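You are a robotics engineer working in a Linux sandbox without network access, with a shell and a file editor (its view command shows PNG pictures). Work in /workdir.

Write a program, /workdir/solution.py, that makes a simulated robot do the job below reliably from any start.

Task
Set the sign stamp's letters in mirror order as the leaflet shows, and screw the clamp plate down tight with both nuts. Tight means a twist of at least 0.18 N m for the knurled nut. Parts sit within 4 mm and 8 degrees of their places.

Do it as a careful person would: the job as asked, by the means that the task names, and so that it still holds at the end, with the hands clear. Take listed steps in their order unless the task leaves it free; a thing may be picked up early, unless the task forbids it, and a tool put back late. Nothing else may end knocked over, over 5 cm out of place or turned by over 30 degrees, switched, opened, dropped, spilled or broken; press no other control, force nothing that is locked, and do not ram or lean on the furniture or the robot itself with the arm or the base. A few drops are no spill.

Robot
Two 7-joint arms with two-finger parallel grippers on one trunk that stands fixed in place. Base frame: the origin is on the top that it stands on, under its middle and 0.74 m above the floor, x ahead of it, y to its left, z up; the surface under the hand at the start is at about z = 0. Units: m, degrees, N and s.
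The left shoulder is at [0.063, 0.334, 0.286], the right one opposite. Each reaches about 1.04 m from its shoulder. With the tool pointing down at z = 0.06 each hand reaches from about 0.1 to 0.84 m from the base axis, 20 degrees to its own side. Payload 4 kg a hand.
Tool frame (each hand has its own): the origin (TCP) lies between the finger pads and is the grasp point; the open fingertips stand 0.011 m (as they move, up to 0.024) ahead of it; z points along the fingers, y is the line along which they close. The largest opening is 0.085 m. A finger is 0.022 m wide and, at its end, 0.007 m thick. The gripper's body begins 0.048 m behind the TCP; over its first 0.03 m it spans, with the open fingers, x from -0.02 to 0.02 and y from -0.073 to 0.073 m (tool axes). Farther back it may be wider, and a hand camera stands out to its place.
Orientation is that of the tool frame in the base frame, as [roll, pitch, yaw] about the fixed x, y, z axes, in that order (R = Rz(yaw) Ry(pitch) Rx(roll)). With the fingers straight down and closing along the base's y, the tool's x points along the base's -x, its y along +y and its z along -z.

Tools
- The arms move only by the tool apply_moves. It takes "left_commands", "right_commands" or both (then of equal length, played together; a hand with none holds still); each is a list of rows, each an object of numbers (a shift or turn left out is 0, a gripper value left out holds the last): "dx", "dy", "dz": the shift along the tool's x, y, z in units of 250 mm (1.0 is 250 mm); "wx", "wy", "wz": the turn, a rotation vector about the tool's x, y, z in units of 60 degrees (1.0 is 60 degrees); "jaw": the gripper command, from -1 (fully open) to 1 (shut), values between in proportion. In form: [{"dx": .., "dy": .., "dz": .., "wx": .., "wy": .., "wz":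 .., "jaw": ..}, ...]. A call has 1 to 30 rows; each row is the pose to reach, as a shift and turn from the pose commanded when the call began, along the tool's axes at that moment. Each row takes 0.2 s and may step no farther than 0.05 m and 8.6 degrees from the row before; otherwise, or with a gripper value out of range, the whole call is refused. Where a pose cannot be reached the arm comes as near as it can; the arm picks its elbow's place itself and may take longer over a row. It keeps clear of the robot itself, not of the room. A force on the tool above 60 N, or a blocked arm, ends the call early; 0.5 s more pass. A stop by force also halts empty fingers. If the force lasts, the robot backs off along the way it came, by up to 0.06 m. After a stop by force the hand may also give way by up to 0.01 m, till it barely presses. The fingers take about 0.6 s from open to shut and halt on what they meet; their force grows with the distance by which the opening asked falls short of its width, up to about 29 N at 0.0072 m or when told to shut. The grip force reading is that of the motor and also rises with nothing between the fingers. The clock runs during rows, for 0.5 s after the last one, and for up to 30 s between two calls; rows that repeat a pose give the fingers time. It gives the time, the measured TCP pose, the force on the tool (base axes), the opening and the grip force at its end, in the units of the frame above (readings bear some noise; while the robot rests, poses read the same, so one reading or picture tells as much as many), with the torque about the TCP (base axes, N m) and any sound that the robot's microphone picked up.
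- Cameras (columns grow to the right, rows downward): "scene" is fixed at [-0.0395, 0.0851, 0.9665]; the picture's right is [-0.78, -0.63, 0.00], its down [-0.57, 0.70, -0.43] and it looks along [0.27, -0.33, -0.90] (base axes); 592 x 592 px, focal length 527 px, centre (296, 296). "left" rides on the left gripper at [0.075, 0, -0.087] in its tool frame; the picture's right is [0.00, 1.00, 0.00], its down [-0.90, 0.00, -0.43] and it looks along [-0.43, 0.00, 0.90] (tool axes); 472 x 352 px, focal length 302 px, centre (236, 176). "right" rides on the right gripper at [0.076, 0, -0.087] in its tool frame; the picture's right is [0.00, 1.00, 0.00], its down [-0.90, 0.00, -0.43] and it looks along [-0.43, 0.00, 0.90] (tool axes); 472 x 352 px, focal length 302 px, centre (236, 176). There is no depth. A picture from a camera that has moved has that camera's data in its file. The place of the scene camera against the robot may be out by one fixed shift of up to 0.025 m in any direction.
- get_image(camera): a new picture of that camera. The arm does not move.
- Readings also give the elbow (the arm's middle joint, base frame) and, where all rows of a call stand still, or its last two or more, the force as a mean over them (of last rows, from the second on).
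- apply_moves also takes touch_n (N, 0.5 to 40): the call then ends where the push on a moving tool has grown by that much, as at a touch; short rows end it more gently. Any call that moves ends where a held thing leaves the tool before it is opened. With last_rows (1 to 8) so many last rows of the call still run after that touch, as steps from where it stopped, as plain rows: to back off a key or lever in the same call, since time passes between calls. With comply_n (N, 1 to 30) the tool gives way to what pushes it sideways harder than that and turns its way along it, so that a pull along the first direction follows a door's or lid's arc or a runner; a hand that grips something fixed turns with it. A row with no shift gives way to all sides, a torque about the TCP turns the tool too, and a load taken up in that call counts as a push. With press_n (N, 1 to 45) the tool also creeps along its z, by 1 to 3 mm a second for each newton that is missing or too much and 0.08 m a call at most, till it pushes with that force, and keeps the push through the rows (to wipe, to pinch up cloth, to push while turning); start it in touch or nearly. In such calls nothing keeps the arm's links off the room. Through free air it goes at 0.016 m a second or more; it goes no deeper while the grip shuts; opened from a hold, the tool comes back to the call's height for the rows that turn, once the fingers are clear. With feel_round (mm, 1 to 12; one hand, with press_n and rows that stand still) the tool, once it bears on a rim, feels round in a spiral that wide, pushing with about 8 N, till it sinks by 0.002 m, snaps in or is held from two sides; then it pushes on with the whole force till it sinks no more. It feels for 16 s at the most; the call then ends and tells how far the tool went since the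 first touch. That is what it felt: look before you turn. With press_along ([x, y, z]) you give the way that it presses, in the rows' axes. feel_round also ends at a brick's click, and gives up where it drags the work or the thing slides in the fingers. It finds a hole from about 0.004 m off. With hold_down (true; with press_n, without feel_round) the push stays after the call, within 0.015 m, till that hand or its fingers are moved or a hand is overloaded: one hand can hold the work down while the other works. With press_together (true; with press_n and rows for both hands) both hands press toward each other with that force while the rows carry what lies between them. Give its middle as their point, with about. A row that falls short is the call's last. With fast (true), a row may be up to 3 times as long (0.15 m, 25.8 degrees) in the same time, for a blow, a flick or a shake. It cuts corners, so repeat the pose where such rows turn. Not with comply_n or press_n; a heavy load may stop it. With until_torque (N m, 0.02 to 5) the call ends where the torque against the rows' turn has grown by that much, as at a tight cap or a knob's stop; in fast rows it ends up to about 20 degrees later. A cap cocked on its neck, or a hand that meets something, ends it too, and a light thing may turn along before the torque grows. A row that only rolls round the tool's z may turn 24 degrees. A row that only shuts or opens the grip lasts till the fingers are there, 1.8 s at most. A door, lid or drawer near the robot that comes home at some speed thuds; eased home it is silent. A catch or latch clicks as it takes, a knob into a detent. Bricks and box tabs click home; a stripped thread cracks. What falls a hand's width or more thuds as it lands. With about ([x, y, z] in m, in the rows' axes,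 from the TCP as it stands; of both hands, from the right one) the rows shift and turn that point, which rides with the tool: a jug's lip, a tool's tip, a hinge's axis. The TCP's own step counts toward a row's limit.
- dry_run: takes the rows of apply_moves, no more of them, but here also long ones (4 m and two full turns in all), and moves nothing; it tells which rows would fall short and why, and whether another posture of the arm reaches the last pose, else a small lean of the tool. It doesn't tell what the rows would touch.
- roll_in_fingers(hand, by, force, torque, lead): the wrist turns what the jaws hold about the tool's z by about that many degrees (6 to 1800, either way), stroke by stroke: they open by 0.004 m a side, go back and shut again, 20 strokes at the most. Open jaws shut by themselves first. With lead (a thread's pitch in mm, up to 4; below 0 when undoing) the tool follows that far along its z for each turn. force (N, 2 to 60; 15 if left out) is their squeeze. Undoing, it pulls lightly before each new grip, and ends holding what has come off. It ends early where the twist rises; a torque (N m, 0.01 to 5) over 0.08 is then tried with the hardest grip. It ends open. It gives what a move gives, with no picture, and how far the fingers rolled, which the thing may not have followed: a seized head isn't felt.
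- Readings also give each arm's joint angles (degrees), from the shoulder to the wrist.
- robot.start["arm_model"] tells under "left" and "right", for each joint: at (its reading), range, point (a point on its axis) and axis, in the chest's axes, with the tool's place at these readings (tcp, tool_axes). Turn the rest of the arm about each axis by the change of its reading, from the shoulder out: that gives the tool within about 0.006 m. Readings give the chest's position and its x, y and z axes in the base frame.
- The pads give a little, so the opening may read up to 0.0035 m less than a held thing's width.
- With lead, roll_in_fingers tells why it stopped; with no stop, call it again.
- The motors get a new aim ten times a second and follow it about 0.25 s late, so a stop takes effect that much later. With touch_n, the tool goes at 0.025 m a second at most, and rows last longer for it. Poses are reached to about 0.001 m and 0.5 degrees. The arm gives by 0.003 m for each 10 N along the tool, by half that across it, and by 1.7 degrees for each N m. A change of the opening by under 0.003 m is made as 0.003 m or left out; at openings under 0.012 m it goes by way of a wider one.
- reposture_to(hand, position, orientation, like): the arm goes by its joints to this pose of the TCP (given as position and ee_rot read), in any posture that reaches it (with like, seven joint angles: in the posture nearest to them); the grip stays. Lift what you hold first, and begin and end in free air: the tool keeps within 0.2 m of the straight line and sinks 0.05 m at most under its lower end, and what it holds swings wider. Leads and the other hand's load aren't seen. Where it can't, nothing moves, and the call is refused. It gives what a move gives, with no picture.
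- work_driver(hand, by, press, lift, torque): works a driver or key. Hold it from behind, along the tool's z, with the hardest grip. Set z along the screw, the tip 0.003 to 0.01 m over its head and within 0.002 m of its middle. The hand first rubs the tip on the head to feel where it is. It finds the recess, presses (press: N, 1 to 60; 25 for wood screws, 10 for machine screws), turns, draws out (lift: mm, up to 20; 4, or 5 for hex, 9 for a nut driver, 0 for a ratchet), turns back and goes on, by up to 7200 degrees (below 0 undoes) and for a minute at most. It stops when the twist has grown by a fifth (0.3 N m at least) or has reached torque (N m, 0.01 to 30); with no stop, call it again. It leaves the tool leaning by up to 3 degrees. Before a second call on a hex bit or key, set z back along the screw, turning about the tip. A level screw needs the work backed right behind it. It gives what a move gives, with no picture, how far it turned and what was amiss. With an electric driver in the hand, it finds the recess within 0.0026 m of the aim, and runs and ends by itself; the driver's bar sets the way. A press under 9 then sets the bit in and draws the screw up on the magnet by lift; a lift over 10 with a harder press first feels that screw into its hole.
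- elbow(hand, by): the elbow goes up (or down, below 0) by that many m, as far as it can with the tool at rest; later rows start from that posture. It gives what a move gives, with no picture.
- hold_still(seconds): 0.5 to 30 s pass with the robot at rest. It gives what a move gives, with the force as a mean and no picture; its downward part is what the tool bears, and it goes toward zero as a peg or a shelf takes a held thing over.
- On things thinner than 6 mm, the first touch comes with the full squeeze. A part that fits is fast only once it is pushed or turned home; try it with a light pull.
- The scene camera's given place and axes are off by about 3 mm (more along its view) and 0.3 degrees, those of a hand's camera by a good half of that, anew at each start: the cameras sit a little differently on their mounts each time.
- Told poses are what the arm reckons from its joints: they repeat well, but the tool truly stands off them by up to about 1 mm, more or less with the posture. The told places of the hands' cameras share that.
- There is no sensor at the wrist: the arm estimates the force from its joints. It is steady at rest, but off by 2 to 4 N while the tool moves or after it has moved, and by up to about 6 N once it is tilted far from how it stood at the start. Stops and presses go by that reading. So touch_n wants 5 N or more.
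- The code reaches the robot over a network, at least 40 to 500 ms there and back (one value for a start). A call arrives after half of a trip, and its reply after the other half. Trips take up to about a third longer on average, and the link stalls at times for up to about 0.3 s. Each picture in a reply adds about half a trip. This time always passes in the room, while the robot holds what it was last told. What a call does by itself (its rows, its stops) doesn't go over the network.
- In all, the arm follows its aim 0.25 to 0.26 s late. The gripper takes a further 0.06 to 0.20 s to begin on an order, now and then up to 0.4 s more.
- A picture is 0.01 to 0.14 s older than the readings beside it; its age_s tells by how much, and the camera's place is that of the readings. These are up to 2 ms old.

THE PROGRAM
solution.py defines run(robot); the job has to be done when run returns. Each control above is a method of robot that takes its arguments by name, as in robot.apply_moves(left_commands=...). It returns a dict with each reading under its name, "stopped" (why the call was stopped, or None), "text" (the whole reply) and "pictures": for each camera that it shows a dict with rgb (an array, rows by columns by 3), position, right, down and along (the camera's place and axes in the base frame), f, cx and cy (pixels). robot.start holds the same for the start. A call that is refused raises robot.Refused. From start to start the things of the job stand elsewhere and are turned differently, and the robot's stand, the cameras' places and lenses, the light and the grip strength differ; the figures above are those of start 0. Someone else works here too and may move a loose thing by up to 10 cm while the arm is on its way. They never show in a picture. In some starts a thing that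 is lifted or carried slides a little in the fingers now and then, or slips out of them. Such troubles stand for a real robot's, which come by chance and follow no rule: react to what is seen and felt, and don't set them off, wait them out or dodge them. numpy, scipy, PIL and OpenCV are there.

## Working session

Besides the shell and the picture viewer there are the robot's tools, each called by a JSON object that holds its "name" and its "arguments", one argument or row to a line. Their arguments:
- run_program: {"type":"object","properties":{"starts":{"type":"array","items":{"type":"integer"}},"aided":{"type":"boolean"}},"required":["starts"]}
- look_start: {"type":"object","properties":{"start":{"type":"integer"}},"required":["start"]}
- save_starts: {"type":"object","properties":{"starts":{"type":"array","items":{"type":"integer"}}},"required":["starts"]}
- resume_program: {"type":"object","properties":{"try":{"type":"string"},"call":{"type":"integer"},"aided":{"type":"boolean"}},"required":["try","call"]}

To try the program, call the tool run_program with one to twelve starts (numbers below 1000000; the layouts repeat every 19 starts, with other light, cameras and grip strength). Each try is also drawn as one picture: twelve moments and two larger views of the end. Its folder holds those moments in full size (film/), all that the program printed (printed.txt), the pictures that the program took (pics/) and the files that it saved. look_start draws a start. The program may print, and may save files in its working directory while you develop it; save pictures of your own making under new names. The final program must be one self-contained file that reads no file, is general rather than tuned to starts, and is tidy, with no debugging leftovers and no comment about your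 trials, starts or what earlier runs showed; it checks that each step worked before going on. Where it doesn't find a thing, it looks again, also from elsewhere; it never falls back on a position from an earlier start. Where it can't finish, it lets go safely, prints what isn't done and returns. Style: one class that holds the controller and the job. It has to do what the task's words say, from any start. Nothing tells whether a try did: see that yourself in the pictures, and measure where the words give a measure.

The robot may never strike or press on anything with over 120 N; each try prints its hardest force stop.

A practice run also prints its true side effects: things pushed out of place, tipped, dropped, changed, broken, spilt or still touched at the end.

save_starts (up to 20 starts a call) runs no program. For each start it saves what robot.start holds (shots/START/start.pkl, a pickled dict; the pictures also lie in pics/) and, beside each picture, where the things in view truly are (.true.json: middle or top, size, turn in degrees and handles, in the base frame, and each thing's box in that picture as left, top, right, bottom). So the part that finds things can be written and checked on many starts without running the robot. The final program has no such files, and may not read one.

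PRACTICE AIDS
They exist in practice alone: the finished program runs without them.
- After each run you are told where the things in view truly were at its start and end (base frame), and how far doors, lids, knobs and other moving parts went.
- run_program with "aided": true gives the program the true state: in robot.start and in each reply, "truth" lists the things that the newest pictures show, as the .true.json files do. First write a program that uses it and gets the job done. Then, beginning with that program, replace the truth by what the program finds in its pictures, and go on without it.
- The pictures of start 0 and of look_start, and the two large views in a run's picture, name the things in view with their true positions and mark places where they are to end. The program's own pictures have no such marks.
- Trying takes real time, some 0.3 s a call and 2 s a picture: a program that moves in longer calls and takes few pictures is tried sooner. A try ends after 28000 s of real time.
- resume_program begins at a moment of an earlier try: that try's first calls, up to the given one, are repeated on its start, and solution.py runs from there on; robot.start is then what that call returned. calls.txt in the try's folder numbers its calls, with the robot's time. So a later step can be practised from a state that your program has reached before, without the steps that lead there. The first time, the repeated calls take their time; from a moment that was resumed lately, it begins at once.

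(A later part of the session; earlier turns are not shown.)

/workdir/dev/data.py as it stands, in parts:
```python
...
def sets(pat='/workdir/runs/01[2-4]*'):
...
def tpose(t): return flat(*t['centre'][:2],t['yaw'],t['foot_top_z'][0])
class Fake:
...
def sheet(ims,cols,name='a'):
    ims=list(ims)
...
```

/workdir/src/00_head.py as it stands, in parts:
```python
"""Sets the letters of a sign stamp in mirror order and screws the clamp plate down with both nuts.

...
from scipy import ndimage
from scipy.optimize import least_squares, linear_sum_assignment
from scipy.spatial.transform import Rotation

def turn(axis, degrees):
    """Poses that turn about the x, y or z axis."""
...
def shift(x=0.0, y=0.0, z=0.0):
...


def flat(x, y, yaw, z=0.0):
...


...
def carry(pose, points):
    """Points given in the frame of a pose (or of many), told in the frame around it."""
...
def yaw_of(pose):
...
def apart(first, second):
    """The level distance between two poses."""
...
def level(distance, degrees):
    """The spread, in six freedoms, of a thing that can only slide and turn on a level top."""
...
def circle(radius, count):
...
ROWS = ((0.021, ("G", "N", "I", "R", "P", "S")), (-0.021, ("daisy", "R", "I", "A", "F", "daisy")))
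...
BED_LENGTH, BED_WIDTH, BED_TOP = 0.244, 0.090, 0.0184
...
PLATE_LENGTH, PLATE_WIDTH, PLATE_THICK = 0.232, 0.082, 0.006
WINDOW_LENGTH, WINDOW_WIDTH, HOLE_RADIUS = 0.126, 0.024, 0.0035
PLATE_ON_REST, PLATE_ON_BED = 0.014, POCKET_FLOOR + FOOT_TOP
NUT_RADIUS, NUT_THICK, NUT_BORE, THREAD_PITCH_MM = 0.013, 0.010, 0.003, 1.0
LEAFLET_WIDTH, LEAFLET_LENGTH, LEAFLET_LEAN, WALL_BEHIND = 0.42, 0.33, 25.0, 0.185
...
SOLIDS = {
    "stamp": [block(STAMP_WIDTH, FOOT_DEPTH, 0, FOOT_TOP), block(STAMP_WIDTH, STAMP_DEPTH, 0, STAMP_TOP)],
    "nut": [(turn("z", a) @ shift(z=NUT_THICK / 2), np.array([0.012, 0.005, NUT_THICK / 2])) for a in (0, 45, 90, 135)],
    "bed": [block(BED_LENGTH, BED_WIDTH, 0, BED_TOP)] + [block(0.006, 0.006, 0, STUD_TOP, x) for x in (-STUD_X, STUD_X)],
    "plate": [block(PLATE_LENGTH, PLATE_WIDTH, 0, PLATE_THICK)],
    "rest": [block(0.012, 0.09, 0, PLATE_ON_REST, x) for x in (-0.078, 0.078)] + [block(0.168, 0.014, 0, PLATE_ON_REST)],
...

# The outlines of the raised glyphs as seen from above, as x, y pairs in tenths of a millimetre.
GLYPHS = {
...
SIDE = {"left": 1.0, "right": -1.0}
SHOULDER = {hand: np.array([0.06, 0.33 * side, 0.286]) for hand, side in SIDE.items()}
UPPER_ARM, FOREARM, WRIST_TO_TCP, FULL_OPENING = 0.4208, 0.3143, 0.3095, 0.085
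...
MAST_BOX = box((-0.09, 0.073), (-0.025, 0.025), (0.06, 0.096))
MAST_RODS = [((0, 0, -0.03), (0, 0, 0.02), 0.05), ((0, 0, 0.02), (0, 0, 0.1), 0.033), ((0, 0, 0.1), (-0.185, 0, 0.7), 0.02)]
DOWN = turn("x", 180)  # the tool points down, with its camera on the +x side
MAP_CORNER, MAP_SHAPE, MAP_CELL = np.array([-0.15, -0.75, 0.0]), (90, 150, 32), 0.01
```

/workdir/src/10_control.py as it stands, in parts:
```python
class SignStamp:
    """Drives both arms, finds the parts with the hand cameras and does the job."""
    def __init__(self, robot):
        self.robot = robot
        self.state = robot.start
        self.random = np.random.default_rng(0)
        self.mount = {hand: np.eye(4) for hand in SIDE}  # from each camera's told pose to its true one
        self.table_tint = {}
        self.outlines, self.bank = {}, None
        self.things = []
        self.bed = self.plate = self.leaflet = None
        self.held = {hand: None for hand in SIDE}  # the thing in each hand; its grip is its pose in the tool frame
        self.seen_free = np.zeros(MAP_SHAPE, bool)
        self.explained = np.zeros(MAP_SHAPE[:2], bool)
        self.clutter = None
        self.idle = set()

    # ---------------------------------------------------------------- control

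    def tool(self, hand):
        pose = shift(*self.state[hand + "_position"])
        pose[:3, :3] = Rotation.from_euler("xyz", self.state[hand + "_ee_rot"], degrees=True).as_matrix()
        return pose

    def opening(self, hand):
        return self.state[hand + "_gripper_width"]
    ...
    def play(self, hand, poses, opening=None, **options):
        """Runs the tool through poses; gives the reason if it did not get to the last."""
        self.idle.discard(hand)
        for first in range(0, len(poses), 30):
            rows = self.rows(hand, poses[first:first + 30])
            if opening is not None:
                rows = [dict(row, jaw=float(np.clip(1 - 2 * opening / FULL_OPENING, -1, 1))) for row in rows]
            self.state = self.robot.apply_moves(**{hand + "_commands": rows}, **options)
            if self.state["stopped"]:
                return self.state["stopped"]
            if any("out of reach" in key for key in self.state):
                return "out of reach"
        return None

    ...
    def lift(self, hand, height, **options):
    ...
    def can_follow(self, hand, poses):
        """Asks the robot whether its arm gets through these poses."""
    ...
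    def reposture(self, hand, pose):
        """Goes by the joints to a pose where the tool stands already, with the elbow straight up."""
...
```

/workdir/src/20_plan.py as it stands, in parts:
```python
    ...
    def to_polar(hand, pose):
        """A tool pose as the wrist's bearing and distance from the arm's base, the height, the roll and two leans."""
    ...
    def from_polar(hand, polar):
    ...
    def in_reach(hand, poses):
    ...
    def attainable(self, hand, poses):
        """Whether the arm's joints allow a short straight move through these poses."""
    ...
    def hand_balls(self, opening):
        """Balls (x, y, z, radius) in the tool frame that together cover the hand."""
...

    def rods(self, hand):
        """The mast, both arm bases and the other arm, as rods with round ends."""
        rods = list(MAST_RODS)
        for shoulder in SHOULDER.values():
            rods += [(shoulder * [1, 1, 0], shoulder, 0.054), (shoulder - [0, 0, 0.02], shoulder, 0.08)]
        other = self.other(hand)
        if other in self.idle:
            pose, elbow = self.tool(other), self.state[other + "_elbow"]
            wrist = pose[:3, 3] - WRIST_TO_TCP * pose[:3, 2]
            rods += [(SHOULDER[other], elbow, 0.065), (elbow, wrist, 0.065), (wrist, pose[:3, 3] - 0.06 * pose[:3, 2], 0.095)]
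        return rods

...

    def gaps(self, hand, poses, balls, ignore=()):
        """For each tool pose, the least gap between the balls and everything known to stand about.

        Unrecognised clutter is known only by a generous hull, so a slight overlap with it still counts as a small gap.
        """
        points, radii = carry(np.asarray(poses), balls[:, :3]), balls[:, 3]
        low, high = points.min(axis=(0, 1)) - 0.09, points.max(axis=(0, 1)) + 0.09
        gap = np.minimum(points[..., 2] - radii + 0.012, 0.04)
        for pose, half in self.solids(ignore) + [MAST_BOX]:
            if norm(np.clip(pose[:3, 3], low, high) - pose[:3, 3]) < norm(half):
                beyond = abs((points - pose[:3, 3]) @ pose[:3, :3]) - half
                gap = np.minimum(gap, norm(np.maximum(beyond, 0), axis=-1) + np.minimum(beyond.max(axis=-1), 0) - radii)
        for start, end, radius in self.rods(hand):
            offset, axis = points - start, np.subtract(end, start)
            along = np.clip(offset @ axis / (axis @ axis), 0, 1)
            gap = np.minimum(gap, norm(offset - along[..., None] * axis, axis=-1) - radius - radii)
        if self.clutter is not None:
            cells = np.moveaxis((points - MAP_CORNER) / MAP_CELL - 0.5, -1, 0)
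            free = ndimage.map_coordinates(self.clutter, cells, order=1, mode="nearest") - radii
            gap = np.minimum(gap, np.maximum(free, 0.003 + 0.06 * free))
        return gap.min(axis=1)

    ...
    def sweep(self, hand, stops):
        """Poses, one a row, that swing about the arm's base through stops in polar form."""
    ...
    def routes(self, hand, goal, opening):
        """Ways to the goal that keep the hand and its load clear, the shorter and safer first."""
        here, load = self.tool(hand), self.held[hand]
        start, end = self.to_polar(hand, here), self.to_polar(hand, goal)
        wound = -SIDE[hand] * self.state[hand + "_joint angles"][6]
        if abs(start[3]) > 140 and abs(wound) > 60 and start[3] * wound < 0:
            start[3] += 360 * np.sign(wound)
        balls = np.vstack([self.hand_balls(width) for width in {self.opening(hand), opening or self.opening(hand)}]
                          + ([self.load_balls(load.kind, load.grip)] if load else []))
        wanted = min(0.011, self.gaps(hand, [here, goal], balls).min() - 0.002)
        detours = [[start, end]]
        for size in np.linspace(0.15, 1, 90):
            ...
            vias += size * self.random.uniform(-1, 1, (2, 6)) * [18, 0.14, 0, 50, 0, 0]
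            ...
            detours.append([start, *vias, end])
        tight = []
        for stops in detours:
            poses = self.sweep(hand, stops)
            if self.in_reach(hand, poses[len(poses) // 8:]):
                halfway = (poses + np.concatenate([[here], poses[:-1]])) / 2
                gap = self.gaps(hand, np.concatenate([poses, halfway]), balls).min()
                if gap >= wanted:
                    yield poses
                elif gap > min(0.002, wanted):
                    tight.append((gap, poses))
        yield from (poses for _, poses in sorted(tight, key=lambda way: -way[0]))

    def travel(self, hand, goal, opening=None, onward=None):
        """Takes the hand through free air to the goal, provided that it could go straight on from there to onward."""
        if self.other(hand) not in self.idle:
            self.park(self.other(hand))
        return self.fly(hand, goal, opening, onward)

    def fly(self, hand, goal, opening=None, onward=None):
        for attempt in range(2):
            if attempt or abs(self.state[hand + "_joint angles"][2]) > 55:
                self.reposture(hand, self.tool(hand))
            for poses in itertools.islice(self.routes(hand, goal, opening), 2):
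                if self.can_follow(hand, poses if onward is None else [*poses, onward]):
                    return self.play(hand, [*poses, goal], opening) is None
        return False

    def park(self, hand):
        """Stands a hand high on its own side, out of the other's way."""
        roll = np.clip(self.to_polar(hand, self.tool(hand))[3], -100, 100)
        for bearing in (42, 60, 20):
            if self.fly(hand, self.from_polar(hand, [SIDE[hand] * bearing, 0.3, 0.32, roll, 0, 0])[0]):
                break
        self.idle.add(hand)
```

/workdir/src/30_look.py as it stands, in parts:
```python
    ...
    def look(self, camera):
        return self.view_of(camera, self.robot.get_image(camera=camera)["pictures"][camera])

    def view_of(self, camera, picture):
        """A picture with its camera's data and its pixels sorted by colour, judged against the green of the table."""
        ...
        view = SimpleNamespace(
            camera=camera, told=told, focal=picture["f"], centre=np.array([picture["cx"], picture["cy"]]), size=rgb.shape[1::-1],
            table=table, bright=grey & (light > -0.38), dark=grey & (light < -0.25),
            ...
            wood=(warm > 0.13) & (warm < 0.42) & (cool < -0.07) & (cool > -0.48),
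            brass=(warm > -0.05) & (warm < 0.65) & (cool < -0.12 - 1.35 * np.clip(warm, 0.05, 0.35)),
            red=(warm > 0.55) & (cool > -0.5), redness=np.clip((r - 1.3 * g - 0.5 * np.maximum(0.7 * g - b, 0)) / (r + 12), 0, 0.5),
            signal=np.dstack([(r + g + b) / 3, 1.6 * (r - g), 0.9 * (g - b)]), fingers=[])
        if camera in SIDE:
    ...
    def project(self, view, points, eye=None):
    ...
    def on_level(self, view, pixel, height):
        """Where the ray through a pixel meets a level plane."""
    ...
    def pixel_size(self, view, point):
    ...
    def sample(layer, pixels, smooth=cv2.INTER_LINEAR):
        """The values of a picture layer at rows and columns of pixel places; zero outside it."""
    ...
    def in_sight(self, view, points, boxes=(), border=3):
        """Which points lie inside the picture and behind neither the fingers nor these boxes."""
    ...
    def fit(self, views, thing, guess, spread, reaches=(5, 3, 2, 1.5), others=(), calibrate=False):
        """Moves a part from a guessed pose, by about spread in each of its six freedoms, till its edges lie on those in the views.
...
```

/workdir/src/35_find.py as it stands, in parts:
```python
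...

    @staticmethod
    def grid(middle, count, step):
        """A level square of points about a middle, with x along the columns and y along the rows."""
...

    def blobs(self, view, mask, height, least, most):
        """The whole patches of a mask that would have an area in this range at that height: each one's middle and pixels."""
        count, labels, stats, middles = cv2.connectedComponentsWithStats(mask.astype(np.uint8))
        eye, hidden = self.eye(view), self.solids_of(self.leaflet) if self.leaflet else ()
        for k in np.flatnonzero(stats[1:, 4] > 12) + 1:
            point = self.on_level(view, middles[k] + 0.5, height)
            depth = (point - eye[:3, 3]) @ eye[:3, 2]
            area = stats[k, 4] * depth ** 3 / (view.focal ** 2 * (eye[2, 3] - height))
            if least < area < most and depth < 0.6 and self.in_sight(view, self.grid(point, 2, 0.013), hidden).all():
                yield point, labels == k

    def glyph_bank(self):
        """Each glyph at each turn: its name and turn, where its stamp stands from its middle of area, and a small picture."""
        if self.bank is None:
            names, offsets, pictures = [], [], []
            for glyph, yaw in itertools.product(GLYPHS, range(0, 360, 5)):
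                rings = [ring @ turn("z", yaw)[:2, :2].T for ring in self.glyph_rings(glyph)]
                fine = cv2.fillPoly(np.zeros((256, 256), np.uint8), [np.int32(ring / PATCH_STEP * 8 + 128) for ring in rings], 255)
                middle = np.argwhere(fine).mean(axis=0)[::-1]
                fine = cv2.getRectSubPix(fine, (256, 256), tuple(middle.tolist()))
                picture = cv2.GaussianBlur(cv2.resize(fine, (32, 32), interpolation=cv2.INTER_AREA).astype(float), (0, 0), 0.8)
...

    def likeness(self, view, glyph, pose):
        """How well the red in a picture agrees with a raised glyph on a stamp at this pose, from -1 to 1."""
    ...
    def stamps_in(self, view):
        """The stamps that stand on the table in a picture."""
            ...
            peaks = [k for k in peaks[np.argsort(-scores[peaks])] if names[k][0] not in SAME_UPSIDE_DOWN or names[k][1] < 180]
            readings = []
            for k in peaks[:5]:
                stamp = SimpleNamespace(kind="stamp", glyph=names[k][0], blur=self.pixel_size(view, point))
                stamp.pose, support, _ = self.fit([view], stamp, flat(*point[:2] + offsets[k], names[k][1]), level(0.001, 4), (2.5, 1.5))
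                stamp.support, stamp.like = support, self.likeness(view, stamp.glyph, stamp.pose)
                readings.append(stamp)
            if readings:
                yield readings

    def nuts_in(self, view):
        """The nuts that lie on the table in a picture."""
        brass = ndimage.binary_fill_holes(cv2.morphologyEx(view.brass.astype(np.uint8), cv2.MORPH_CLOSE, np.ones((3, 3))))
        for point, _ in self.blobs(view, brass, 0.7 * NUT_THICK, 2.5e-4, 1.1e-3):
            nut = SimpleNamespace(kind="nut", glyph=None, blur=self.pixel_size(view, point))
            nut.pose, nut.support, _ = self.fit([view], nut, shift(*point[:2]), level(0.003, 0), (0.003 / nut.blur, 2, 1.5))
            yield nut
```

```bash
cd /workdir && python - <<'EOF'
import re
def sub(f,a,b,n=1):
    s=open(f).read(); assert a in s,(f,a); open(f,'w').write(s.replace(a,b) if n==0 else s.replace(a,b,n))
H,C,P,L,F='src/00_head.py','src/10_control.py','src/20_plan.py','src/30_look.py','src/35_find.py'
sub(H,'0.013, 0.010, 0.003, 1.0','0.013, 0.010, 0.0036, 1.0')
sub(H,'from scipy.optimize import least_squares, linear_sum_assignment\n','')
sub(H,'MAP_CORNER, MAP_SHAPE, MAP_CELL = np.array([-0.15, -0.75, 0.0]), (90, 150, 32), 0.01',
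'''HOVER, CRUISE, TALLEST = 0.06, 0.34, 0.3  # how far back a hand looks at its work, its height in unknown air, that of the tallest thing
LOOKOUTS = ((-72, 0.22), (-45, 0.36), (-15, 0.36), (25, 0.28), (75, 0.18))  # bearings, outwards from ahead, and distances from an arm's base

# The map of free air.
MAP_CORNER, MAP_SHAPE, MAP_CELL = np.array([-0.2, -0.75, 0.0]), (80, 120, 32), 0.0125
MAP_POINTS = MAP_CORNER + (np.moveaxis(np.indices(MAP_SHAPE), 0, -1) + 0.5) * MAP_CELL''')
sub(H,'''# The outlines of the raised''','''# How the large parts are sought: the height of the map, the colours that speak for them, and weighted oblongs (length, width, y).
PATTERNS = {
    "bed": (BED_TOP, {"bright": 1, "dark": 0.4}, [(2, BED_LENGTH, BED_WIDTH, 0), (-1, BED_LENGTH + 0.036, BED_WIDTH + 0.03, 0)]),
    "plate": (PLATE_ON_REST + PLATE_THICK, {"dark": 1, "bright": 0.3},
              [(2, PLATE_LENGTH, PLATE_WIDTH, 0), (-1, PLATE_LENGTH + 0.036, PLATE_WIDTH + 0.03, 0)]
              + [(-2, WINDOW_LENGTH, WINDOW_WIDTH, y) for y, _ in ROWS]),
    "leaflet": (0.0, {"paper": 1}, [(2, LEAFLET_WIDTH, 0.016, 0.008), (-1, LEAFLET_WIDTH + 0.04, 0.036, -0.002)]),
}

# The outlines of the raised''')
# control
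s=open(C).read()
a=s.index('        self.things = []'); b=s.index('    # ---------------------------------------------------------------- control')
s=s[:a]+'''        self.things = []  # each has a kind, a pose and a state: loose, held (with a grip), set (with a place on the bed), fixed or gone
        self.held = {hand: None for hand in SIDE}
        self.seen_free = np.zeros(MAP_SHAPE, bool)
        self.explained = np.zeros(MAP_SHAPE[:2], bool)
        self.roomy = [shoulder[:2] + point for shoulder in SHOULDER.values() for point in circle(0.08, 8)]
        self.clutter = None
        self.parked, self.calibrated = set(), set()
        self.latest = None  # the picture taken since the last move, if any

'''+s[b:]
s=s.replace('        self.idle.discard(hand)\n','        self.parked.discard(hand)\n        self.latest = None\n')
s+='''
    def raise_elbow(self, hand, allowed):
        """Puts the elbow up again if it has strayed sideways by more than allowed."""
        bearing = self.to_polar(hand, self.tool(hand))[0]
        if abs((self.state[hand + "_elbow"] - SHOULDER[hand]) @ turn("z", bearing)[:3, 1]) > allowed:
            try:
                self.state = self.robot.elbow(hand=hand, by=0.3)
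            except self.robot.Refused:
                self.reposture(hand, self.tool(hand))
'''
open(C,'w').write(s)
# plan
s=open(P).read()
a=s.index('    @staticmethod\n    def solids_of'); b=s.index('    @staticmethod\n    def other')
s=s[:a]+'''    def pose_of(self, thing):
        if thing.state == "held":
            return self.tool(thing.hand) @ thing.grip
        return self.bed.pose @ thing.place if thing.state == "set" else thing.pose

    def solids(self, things):
        return [(self.pose_of(thing) @ pose, half) for thing in things for pose, half in SOLIDS[thing.kind]]

    def rods(self, hand):
        """The mast, both arm bases and the other arm, as rods with round ends."""
        rods = list(MAST_RODS)
        for shoulder in SHOULDER.values():
            rods += [(shoulder * [1, 1, 0], shoulder, 0.054), (shoulder - [0, 0, 0.02], shoulder, 0.08)]
        other = self.other(hand)
        if other == self.standing:
            pose, elbow = self.tool(other), self.state[other + "_elbow"]
            wrist = pose[:3, 3] - WRIST_TO_TCP * pose[:3, 2]
            rods += [(SHOULDER[other], elbow, 0.065), (elbow, wrist, 0.065), (wrist, pose[:3, 3] - 0.06 * pose[:3, 2], 0.095)]
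        return rods

'''.replace('''        if other == self.standing:
''','''        if moving or other in self.parked:
''').replace('def rods(self, hand):','def rods(self, hand, moving):').replace('and the other arm, as rods with round ends."""','and the other arm, as rods with round ends; for a later move, only a parked arm counts."""')+s[b:]
s=s.replace('def gaps(self, hand, poses, balls, ignore=()):','def gaps(self, hand, poses, balls, ignore=(), moving=False):').replace('in self.rods(hand):','in self.rods(hand, moving):')
s=s.replace('''        for pose, half in self.solids(ignore) + [MAST_BOX]:''','''        about = [thing for thing in self.things if thing.state not in ("held", "gone") and not any(thing is one for one in ignore)]
        for pose, half in self.solids(about) + [MAST_BOX]:''')
s=s.replace("        wanted = min(0.011, self.gaps(hand, [here, goal], balls).min() - 0.002)\n","        ends = self.gaps(hand, [here, goal], balls, moving=True) - 0.002\n")
a=s.index('        tight = []'); 
s=s[:a]+'''        tight = []
        for stops in detours:
            poses = self.sweep(hand, stops)
            if self.in_reach(hand, poses[len(poses) // 8:]):
                probes = np.concatenate([poses, (poses + np.concatenate([[here], poses[:-1]])) / 2])
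                gaps = self.gaps(hand, probes, balls, moving=True)
                wanted = [gap + 0.1 * norm(probes[:, :3, 3] - pose[:3, 3], axis=1) for gap, pose in zip(ends, (here, goal))]
                lack = (np.min(wanted, axis=0).clip(max=0.011) - gaps).max()
                if lack <= 0:
                    yield poses
                elif gaps.min() > min(0.001, *ends):
                    tight.append((lack, poses))
        yield from (poses for _, poses in sorted(tight, key=lambda way: way[0]))

    def cramped(self, hand):
        """Whether a straying elbow might meet the wall behind the leaflet."""
        return self.leaflet is None or WALL_BEHIND - carry(inv(self.leaflet.pose), [SHOULDER[hand]])[0, 1] < UPPER_ARM + 0.03

    def travel(self, hand, goal, opening=None, onward=None):
        """Takes the hand through free air to the goal, provided that it could go straight on from there to onward."""
        if self.other(hand) not in self.parked:
            self.park(self.other(hand))
        return self.fly(hand, goal, opening, onward)

    def fly(self, hand, goal, opening=None, onward=None):
        allowed, leg = (0.06, 7) if self.cramped(hand) else (0.2, 29)
        for attempt in range(2):
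            self.raise_elbow(hand, allowed)
            ways = list(itertools.islice(self.routes(hand, goal, opening), 1 + attempt))
            if not ways or (attempt and not self.reposture(hand, self.tool(hand))):
                return False
            for poses in ways:
                if self.can_follow(hand, poses if onward is None else [*poses, onward]):
                    for first in range(0, len(poses), leg):
                        if self.play(hand, [*poses[first:first + leg], poses[first:first + leg][-1]], opening):
                            return False
                        self.raise_elbow(hand, allowed)
                    return True
        return False

    def park(self, hand):
        """Stands a hand high on its own side, out of the other's way."""
        roll, balls = np.clip(self.to_polar(hand, self.tool(hand))[3], -100, 100), self.hand_balls(FULL_OPENING)
        poses = [self.from_polar(hand, [SIDE[hand] * bearing, radius, CRUISE, spin, 0, 0])[0]
                 for bearing in (42, 70, 100, 15, -15) for radius in (0.26, 0.17) for spin in (roll, 0, 100, -100)]
        for pose in sorted(poses, key=lambda pose: -min(self.gaps(hand, [pose], balls)[0], 0.02))[:6]:
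            if self.fly(hand, pose):
                break
        self.parked.add(hand)
'''
open(P,'w').write(s)
# look
sub(L,'''        return self.view_of(camera, self.robot.get_image(camera=camera)["pictures"][camera])''','''        self.latest = self.view_of(camera, self.robot.get_image(camera=camera)["pictures"][camera])
        return self.latest''')
sub(L,'''            brass=(warm > -0.05) & (warm < 0.65) & (cool < -0.12 - 1.35 * np.clip(warm, 0.05, 0.35)),
            red=(warm > 0.55) & (cool > -0.5), redness=''','''            brass=(warm > -0.05) & (warm < 0.75) & (cool < -0.12 - 1.35 * np.clip(warm, 0.05, 0.35)) | (light > 0.28) & (green > 5.3),
            redness=''')
s=open(F).read()
a=s.index('    def blobs('); b=s.index('    def glyph_bank')
s=s[:a]+'''    def blobs(self, view, mask, height, least, most):
        """The patches of a mask, clear of known things, whose area at that height lies in a range: each one's middle and pixels."""
        _, labels, stats, middles = cv2.connectedComponentsWithStats(mask.astype(np.uint8))
        eye, hidden = self.eye(view), self.solids(self.known(state=("held", "set", "fixed")))
        for k in np.flatnonzero(stats[1:, 4] > 12) + 1:
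            point = self.on_level(view, middles[k] + 0.5, height)
            depth = (point - eye[:3, 3]) @ eye[:3, 2]
            area = stats[k, 4] * depth ** 3 / (view.focal ** 2 * (eye[2, 3] - height))
            if least < area < most and depth < 0.6 and self.in_sight(view, self.grid(point, 2, 0.013), hidden).all():
                yield point, labels == k

    def share(self, view, mask, points, hidden=()):
        """The share of the points in sight that a mask covers; zero if most are out of sight."""
        seen = self.in_sight(view, points, hidden)
        return self.sample(mask, self.project(view, points[seen])[None]).mean() if seen.mean() > 0.4 else 0.0

    def table_round(self, view, pose, radius):
        return self.share(view, view.table, carry(pose, np.c_[circle(radius, 40), np.full(40, radius - 0.018)]))

'''+s[b:]
a=s.index('            readings = []')
s=s[:a]+'''            readings = []
            for k in peaks[:5]:
                stamp = self.sighting(view, "stamp", flat(*point[:2] + offsets[k], names[k][1]), level(0.001, 4), (2.5, 1.5), names[k][0])
                readings.append((self.likeness(view, stamp.glyph, stamp.pose), stamp))
            like, stamp = max(readings, key=lambda reading: reading[0] + 0.2 * reading[1].support, default=(0, None))
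            if like > 0.8 and stamp.support > 0.65 and self.table_round(view, stamp.pose, 0.034) > 0.25:
                yield stamp

    def nuts_in(self, view):
        """The nuts that lie on the table in a picture."""
        brass = ndimage.binary_fill_holes(cv2.morphologyEx(view.brass.astype(np.uint8), cv2.MORPH_CLOSE, np.ones((3, 3))))
        for point, pixels in self.blobs(view, brass, 0.7 * NUT_THICK, 2.5e-4, 1.1e-3):
            reach = 0.003 / self.pixel_size(view, point)
            nut = self.sighting(view, "nut", shift(*point[:2]), level(0.003, 0), (reach, reach / 2 + 1, 1.5))
            if nut.support > 0.6 and self.table_round(view, nut.pose, 0.024) > 0.4 and (view.redness[pixels] > 0.35).mean() < 0.1:
                yield nut

    def sighting(self, view, kind, guess, spread, reaches, glyph=None, others=()):
        """A thing as a picture shows it near a guessed pose."""
        thing = SimpleNamespace(kind=kind, glyph=glyph, state="loose", blur=self.pixel_size(view, guess[:3, 3]), seen_in=id(view))
        thing.pose, thing.support, thing.evidence = self.fit([view], thing, guess, spread, reaches, others)
        return thing

    def best_place(self, view, kind):
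        """Where a large part's pattern suits a picture best, and how well, from 0 to 1."""
        height, colours, oblongs = PATTERNS[kind]
        points = self.grid((0.3, 0, height), 330, 0.004)
        votes = sum(weight * getattr(view, colour) for colour, weight in colours.items()) - 1.0 * view.table
        votes = self.sample(votes, self.project(view, points))
        best = (0.0, np.eye(4))
        for yaw in range(-180, 180 if kind == "leaflet" else 0, 4):
            x, y, _ = np.moveaxis(abs(self.grid((0, 0, 0), 121, 0.004) @ turn("z", yaw)[:3, :3] - np.array(oblongs)[:, None, None, 3:] * [0, 1, 0]), -1, 0)
            kernel = sum(weight * (x[k] < length / 2) * (y[k] < width / 2) for k, (weight, length, width, _) in enumerate(oblongs))
            scores = cv2.filter2D(votes, -1, np.float32(kernel / abs(kernel).sum()), borderType=cv2.BORDER_CONSTANT)
            if scores.max() > best[0]:
                best = (float(scores.max()), flat(*points[np.unravel_index(scores.argmax(), scores.shape)][:2], yaw))
        return best

    def slab_in(self, view, kind):
        """The bed or the plate, if a picture shows enough of it; its y axis points away from the robot."""
        score, pose = self.best_place(view, kind)
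        if score < 0.3:
            return None
        reach = 0.006 / self.pixel_size(view, pose[:3, 3])
        slab = self.sighting(view, kind, pose @ shift(z=PLATE_ON_REST * (kind == "plate")), level(0.005, 3), (reach, reach * 0.6, 3, 2, 2))
        ends = carry(slab.pose, [(x, y, 0.01) for x in (-0.06, 0.06, -0.115, 0.115) for y in (-0.02, 0.02)])
        return slab if slab.support > 0.55 and self.in_sight(view, ends).sum() >= 6 else None
'''
open(F,'w').write(s)
sub(F,'seen_in=id(view)','seen_in=view.number')
sub(L,'            camera=camera, told=told,','            number=next(self.numbers), camera=camera, told=told,')
sub(C,'        self.random = np.random.default_rng(0)\n','        self.random, self.numbers = np.random.default_rng(0), itertools.count()\n')
sub(C,'        self.held = {hand: None for hand in SIDE}\n','        self.bed = self.plate = self.leaflet = None\n        self.held = {hand: None for hand in SIDE}\n')
EOF
cat > src/37_track.py <<'EOF'

    # ---------------------------------------------------------------- keeping track of the table

    def known(self, kind=None, state=("loose",), glyph=None):
        return [thing for thing in self.things if thing.state in state and kind in (None, thing.kind) and glyph in (None, thing.glyph)]

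    def chart(self, view, margin=2):
        """Marks as free the air through which a picture shows the bare table, and measures the distances to all the rest."""
        bare = cv2.erode(view.table.astype(np.uint8), np.ones((2 * margin + 1,) * 2))
        self.seen_free |= self.sample(bare, self.project(view, MAP_POINTS).reshape(-1, MAP_SHAPE[2], 2)).reshape(MAP_SHAPE) > 0.5
        floor = MAP_POINTS[:, :, 0]
        for pose, half in self.solids(self.known(state=("loose", "fixed"))) + [MAST_BOX]:
            if pose[2, 2] > 0.99:
                self.explained |= np.all(abs((floor - pose[:3, 3]) @ pose[:3, :2]) < half[:2] + 0.018, axis=-1)
        for x, y, _ in (*SHOULDER.values(), (0, 0, 0)):
            self.explained |= norm(floor[..., :2] - (x, y), axis=-1) < 0.1
        if self.leaflet:
            x, y, _ = np.moveaxis(carry(inv(self.leaflet.pose), floor), -1, 0)
            slope = (abs(x) < LEAFLET_WIDTH / 2 + 0.02) & (y > -0.03) & (y < WALL_BEHIND)
        else:
            slope = False
        table = ndimage.binary_opening(self.seen_free[..., 0], np.ones((3, 3)))
        corners = np.vstack([np.argwhere(table), (np.array(self.roomy) - MAP_CORNER[:2]) / MAP_CELL])
        over_table = cv2.fillConvexPoly(np.zeros(MAP_SHAPE[:2], np.uint8), cv2.convexHull(np.int32(corners[:, ::-1])), 1) > 0
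        lowest = np.where(self.seen_free.any(axis=2), self.seen_free.argmax(axis=2), MAP_SHAPE[2])
        lowest[over_table] = lowest[over_table].clip(max=round(TALLEST / MAP_CELL))
        lowest[self.explained | slope] = 0
        taken = np.arange(MAP_SHAPE[2]) < lowest[..., None]
        self.clutter = np.where(taken, 0.5 - ndimage.distance_transform_edt(taken), ndimage.distance_transform_edt(~taken) - 0.5) * MAP_CELL

    def note_leaflet(self, view):
        if self.leaflet is None or self.leaflet.support < 0.8:
            score, pose = self.best_place(view, "leaflet")
            score *= 1 if view.camera in SIDE else 0.7
            if score > (self.leaflet.support if self.leaflet else 0.35):
                self.leaflet = self.replace(self.leaflet, SimpleNamespace(kind="leaflet", glyph=None, state="fixed", pose=pose, support=score))

    def replace(self, old, new):
        if old is not None:
            old.state = "gone"
        if new is not None:
            self.things.append(new)
        return new

    def note_slabs(self, view):
        """Looks for the bed and the plate if their places aren't known."""
        if self.bed is None:
            self.bed = self.replace(None, self.slab_in(view, "bed"))
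            if self.bed:
                self.bed.state = "fixed"
        if self.plate is None:
            self.plate = self.replace(None, self.slab_in(view, "plate"))
            if self.plate and not self.known("rest", ("fixed",)):
                self.things.append(SimpleNamespace(kind="rest", glyph=None, state="fixed", pose=self.plate.pose @ shift(z=-PLATE_ON_REST)))

    def note_loose(self, view):
        """Brings the loose things up to date: new ones are added, missing ones struck off, and sharper sightings replace older ones."""
        found = [*self.stamps_in(view), *self.nuts_in(view)]
        for thing in self.known():
            twins = [new for new in found if new.kind == thing.kind and apart(new.pose, thing.pose) < 0.016]
            found = [new for new in found if not any(new is twin for twin in twins)]
            inside = np.vstack([carry(pose, np.c_[circle(0.4, 6), np.zeros(6)] * half) for pose, half in self.solids([thing])])
            near = self.pixel_size(view, thing.pose[:3, 3]) < SHARP and self.in_sight(view, inside).mean() > 0.5
            if twins:
                if twins[0].blur < max(thing.blur, SHARP) or apart(twins[0].pose, thing.pose) > 0.008:
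                    vars(thing).update(vars(twins[0]))
            elif thing.kind != "plate" and self.share(view, view.table, inside) > 0.7:
                thing.state = "gone"
            elif near:
                again = self.sighting(view, thing.kind, thing.pose, [0.004, 0.004, 0, 0, 0, 3], (9, 6, 4, 2, 1.5), thing.glyph)
                if again.support > 0.65 and again.evidence > 30:
                    vars(thing).update(vars(again))
        self.things += found

    def observe(self, hand):
        view = self.look(hand)
        self.note_leaflet(view)
        self.note_slabs(view)
        self.note_loose(view)
        self.chart(view)
        return view

    def lookouts(self, hand, scatter):
        """Poses, in clear air, from which a hand overlooks its side of the table; scatter moves them about."""
        balls = self.hand_balls(FULL_OPENING)
        for bearing, radius in LOOKOUTS:
            bearing, roll = np.array([bearing, 0]) + scatter * self.random.uniform(-1, 1, 2) * [20, 100]
            for shrink, height in itertools.product((1, 0.8, 0.6, 0.4), (0.27 - 0.05 * scatter, CRUISE)):
                pose = self.from_polar(hand, [SIDE[hand] * bearing, max(radius * shrink, 0.1), height, roll, 0, 0])[0]
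                pose = pose @ shift(z=-WRIST_TO_TCP) @ turn("y", 12) @ shift(z=WRIST_TO_TCP)
                if self.attainable(hand, pose[None]) and self.gaps(hand, [pose], balls)[0] > 0.015:
                    yield pose
                    break

    def survey(self, enough=lambda: False, scatter=0):
        """Looks over the table with each empty hand, till it has seen enough."""
        for hand in sorted(SIDE, key=lambda hand: hand in self.parked):
            for pose in self.lookouts(hand, scatter) if self.held[hand] is None else ():
                if enough():
                    return
                if self.travel(hand, pose, FULL_OPENING):
                    self.observe(hand)

    def search(self, wanted, name):
        """Gives what wanted() finds among the known things, after looking for it from more and more places if need be."""
        for scatter in (0, 1, 1):
            if not wanted():
                self.survey(wanted, scatter)
        if not wanted():
            raise RuntimeError(f"{name} cannot be found")
        return wanted()

    def calibrate(self, hand):
        """Measures how a hand's camera sits on its mount, from pictures of the bed at several rolls."""
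        balls, views = self.hand_balls(FULL_OPENING), []
        polar = self.to_polar(hand, shift(*self.search(lambda: self.bed, "the type bed").pose[:2, 3], 0.17) @ DOWN)
        polar[1], first = np.clip(polar[1], 0.25, 0.66), 1 if self.to_polar(hand, self.tool(hand))[3] > 0 else -1
        for roll in (110, 0, -110):
            for polar[3] in first * (roll + np.array([0, 25, -25, 50, -50])):
                pose = self.from_polar(hand, polar)
                if self.gaps(hand, pose, balls)[0] > 0.011 and self.travel(hand, pose[0], FULL_OPENING):
                    self.raise_elbow(hand, 0.03)
                    views.append(self.observe(hand))
                    break
        if len(views) > 1:
            others, mount = self.solids(self.known(state=("set",))), self.mount[hand]
            pose, support, _ = self.fit(views, self.bed, self.bed.pose, level(0.005, 3), (8, 6, 4, 3, 2, 2, 1.5, 1.5), others, calibrate=True)
            if support > 0.6:
                self.bed.pose = pose
                self.calibrated.add(hand)
                return
            self.mount[hand] = mount
            self.bed = self.replace(self.bed, None)

    def get_ready(self):
        """Gets to know the table, and the mounts of both cameras."""
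        for hand in SIDE:
            self.roomy += list(carry(self.tool(hand), self.hand_balls(FULL_OPENING)[:, :3])[:, :2])
        for camera, picture in self.robot.start["pictures"].items():
            view = self.view_of(camera, picture)
            self.note_leaflet(view)
            self.chart(view, 2 if camera in SIDE else 14)
        for hand in SIDE:
            self.lift(hand, max(CRUISE - self.tool(hand)[2, 3], 0))
        self.survey()
        for hand in ("right", "left") * 3:
            if hand not in self.calibrated:
                self.calibrate(hand)
        if not self.calibrated:
            raise RuntimeError("the type bed cannot be measured")
EOF
sed -i 's/^PATCH_STEP = 0.0009 .*/&\nSHARP = 0.0009  # the size of a pixel on a thing, under which a picture is good enough to take the thing by/' src/00_head.py
bash dev/build.sh; cat > dev/t8.py <<'EOF'
from data import *
import time
def gname(t): n=t['name'].split()[-2]; return n.upper() if len(n)==1 else n
ims=[]
for s,V,L in sets():
    J=SignStamp(Fake(V[0]['state'])); st=pickle.load(open(f'/workdir/shots/{s}/start.pkl','rb')); J.state=st; c=time.time()
    for cam,p in st['pictures'].items():
        w=J.view_of(cam,p); sc=J.best_place(w,'leaflet'); J.note_leaflet(w); J.chart(w,2 if cam in SIDE else 14)
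    o=f"{s} leaf0 {None if J.leaflet is None else (J.leaflet.pose[:2,3].round(2),round(yaw_of(J.leaflet.pose)),round(J.leaflet.support,2))}"
    low0=(J.clutter<0).sum(2)
    for v in V:
        if v['tag']!='survey': continue
        J.state=v['state']; w=J.view_of(v['hand'],v); J.note_leaflet(w); J.note_slabs(w); J.note_loose(w); J.chart(w)
    print(o,'->',J.leaflet.pose[:2,3].round(3),round(yaw_of(J.leaflet.pose)),round(J.leaflet.support,2),'cpu %.1f'%(time.time()-c))
    e=lambda th,t:(round(apart(th.pose,tpose(t))*1e3,1),round((yaw_of(th.pose)-t['yaw']+90)%180-90,1),round(th.support,2))
    print('  bed',J.bed and e(J.bed,L[0]),'plate',J.plate and e(J.plate,[t for t in L if t['name']=='clamp plate'][0]),sorted(t.glyph[0] for t in J.known('stamp')),len(J.known('nut')),'maxerr',max(min(apart(th.pose,tpose(t)) for t in L) for th in J.known()).round(4))
    for low in (low0,(J.clutter<0).sum(2)):
        im=cv2.applyColorMap((low[::-1,::-1]*7.9).astype(np.uint8),cv2.COLORMAP_VIRIDIS); im=cv2.resize(im,None,fx=3,fy=3,interpolation=0)
        for t in J.known(): cv2.circle(im,(int((.75-t.pose[1,3])*240),int((.8-t.pose[0,3])*240)),3,(0,0,255),-1)
        cv2.putText(im,str(s),(3,14),0,.5,(0,0,0)); ims.append(im)
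sheet(ims,4)
EOF
cd dev; python t8.py | sed 's/np.float64//g'
```

```text
1 leaf0 (array([0.52, 0.2 ]), -88, 0.66) -> [0.522 0.202] -88 0.66 cpu 7.4
  bed ((0.4), (-0.5), 0.99) plate None ['F', 'G', 'I', 'I', 'N', 'R', 'R', 'S', 'd', 'd'] 0 maxerr 0.0042
20 leaf0 (array([0.52, 0.16]), -88, 0.64) -> [0.518 0.158] -88 0.64 cpu 7.2
  bed ((2.8), (-0.3), 0.98) plate None ['F', 'G', 'I', 'I', 'N', 'R', 'R', 'S', 'd', 'd'] 0 maxerr 0.0042
12 leaf0 (array([0.51, 0.2 ]), -92, 0.8) -> [0.514 0.198] -92 0.8 cpu 3.6
  bed ((3.3), (-0.2), 0.79) plate ((6.0), (-0.4), 0.84) ['A', 'F', 'G', 'I', 'I', 'N', 'P', 'R', 'R', 'S', 'd', 'd'] 2 maxerr 0.006
17 leaf0 (array([ 0.52, -0.03]), -92, 0.75) -> [ 0.518 -0.03 ] -92 0.75 cpu 7.0
  bed ((3.7), (0.1), 0.94) plate ((1.9), (0.2), 0.99) ['A', 'F', 'I', 'N', 'P', 'R', 'R', 'S', 'd', 'd'] 2 maxerr 0.0048
2 leaf0 (array([0.53, 0.04]), -92, 0.87) -> [0.526 0.038] -92 0.87 cpu 3.9
  bed ((2.9), (-0.5), 0.89) plate ((3.3), (0.4), 0.99) ['A', 'F', 'G', 'I', 'I', 'N', 'P', 'R', 'R', 'S', 'd', 'd'] 2 maxerr 0.0045
5 leaf0 (array([0.46, 0.02]), -136, 0.89) -> [0.462 0.022] -136 0.89 cpu 3.4
  bed ((2.0), (0.2), 0.99) plate ((1.6), (-0.6), 0.92) ['A', 'F', 'G', 'I', 'I', 'P', 'R', 'R', 'S', 'd', 'd'] 1 maxerr 0.0036
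8 leaf0 (array([0.47, 0.15]), -92, 0.9) -> [0.47 0.15] -92 0.9 cpu 4.0
  bed ((0.9), (-0.1), 0.99) plate ((2.0), (-0.0), 0.93) ['G', 'I', 'N', 'P', 'R', 'R', 'S', 'd', 'd'] 2 maxerr 0.0036
9 leaf0 (array([0.48, 0.08]), -88, 0.75) -> [0.474 0.114] -92 0.8 cpu 4.2
  bed ((4.1), (-0.0), 0.97) plate ((4.5), (0.4), 0.88) ['A', 'G', 'I', 'N', 'P', 'R', 'd', 'd'] 2 maxerr 0.0045
```

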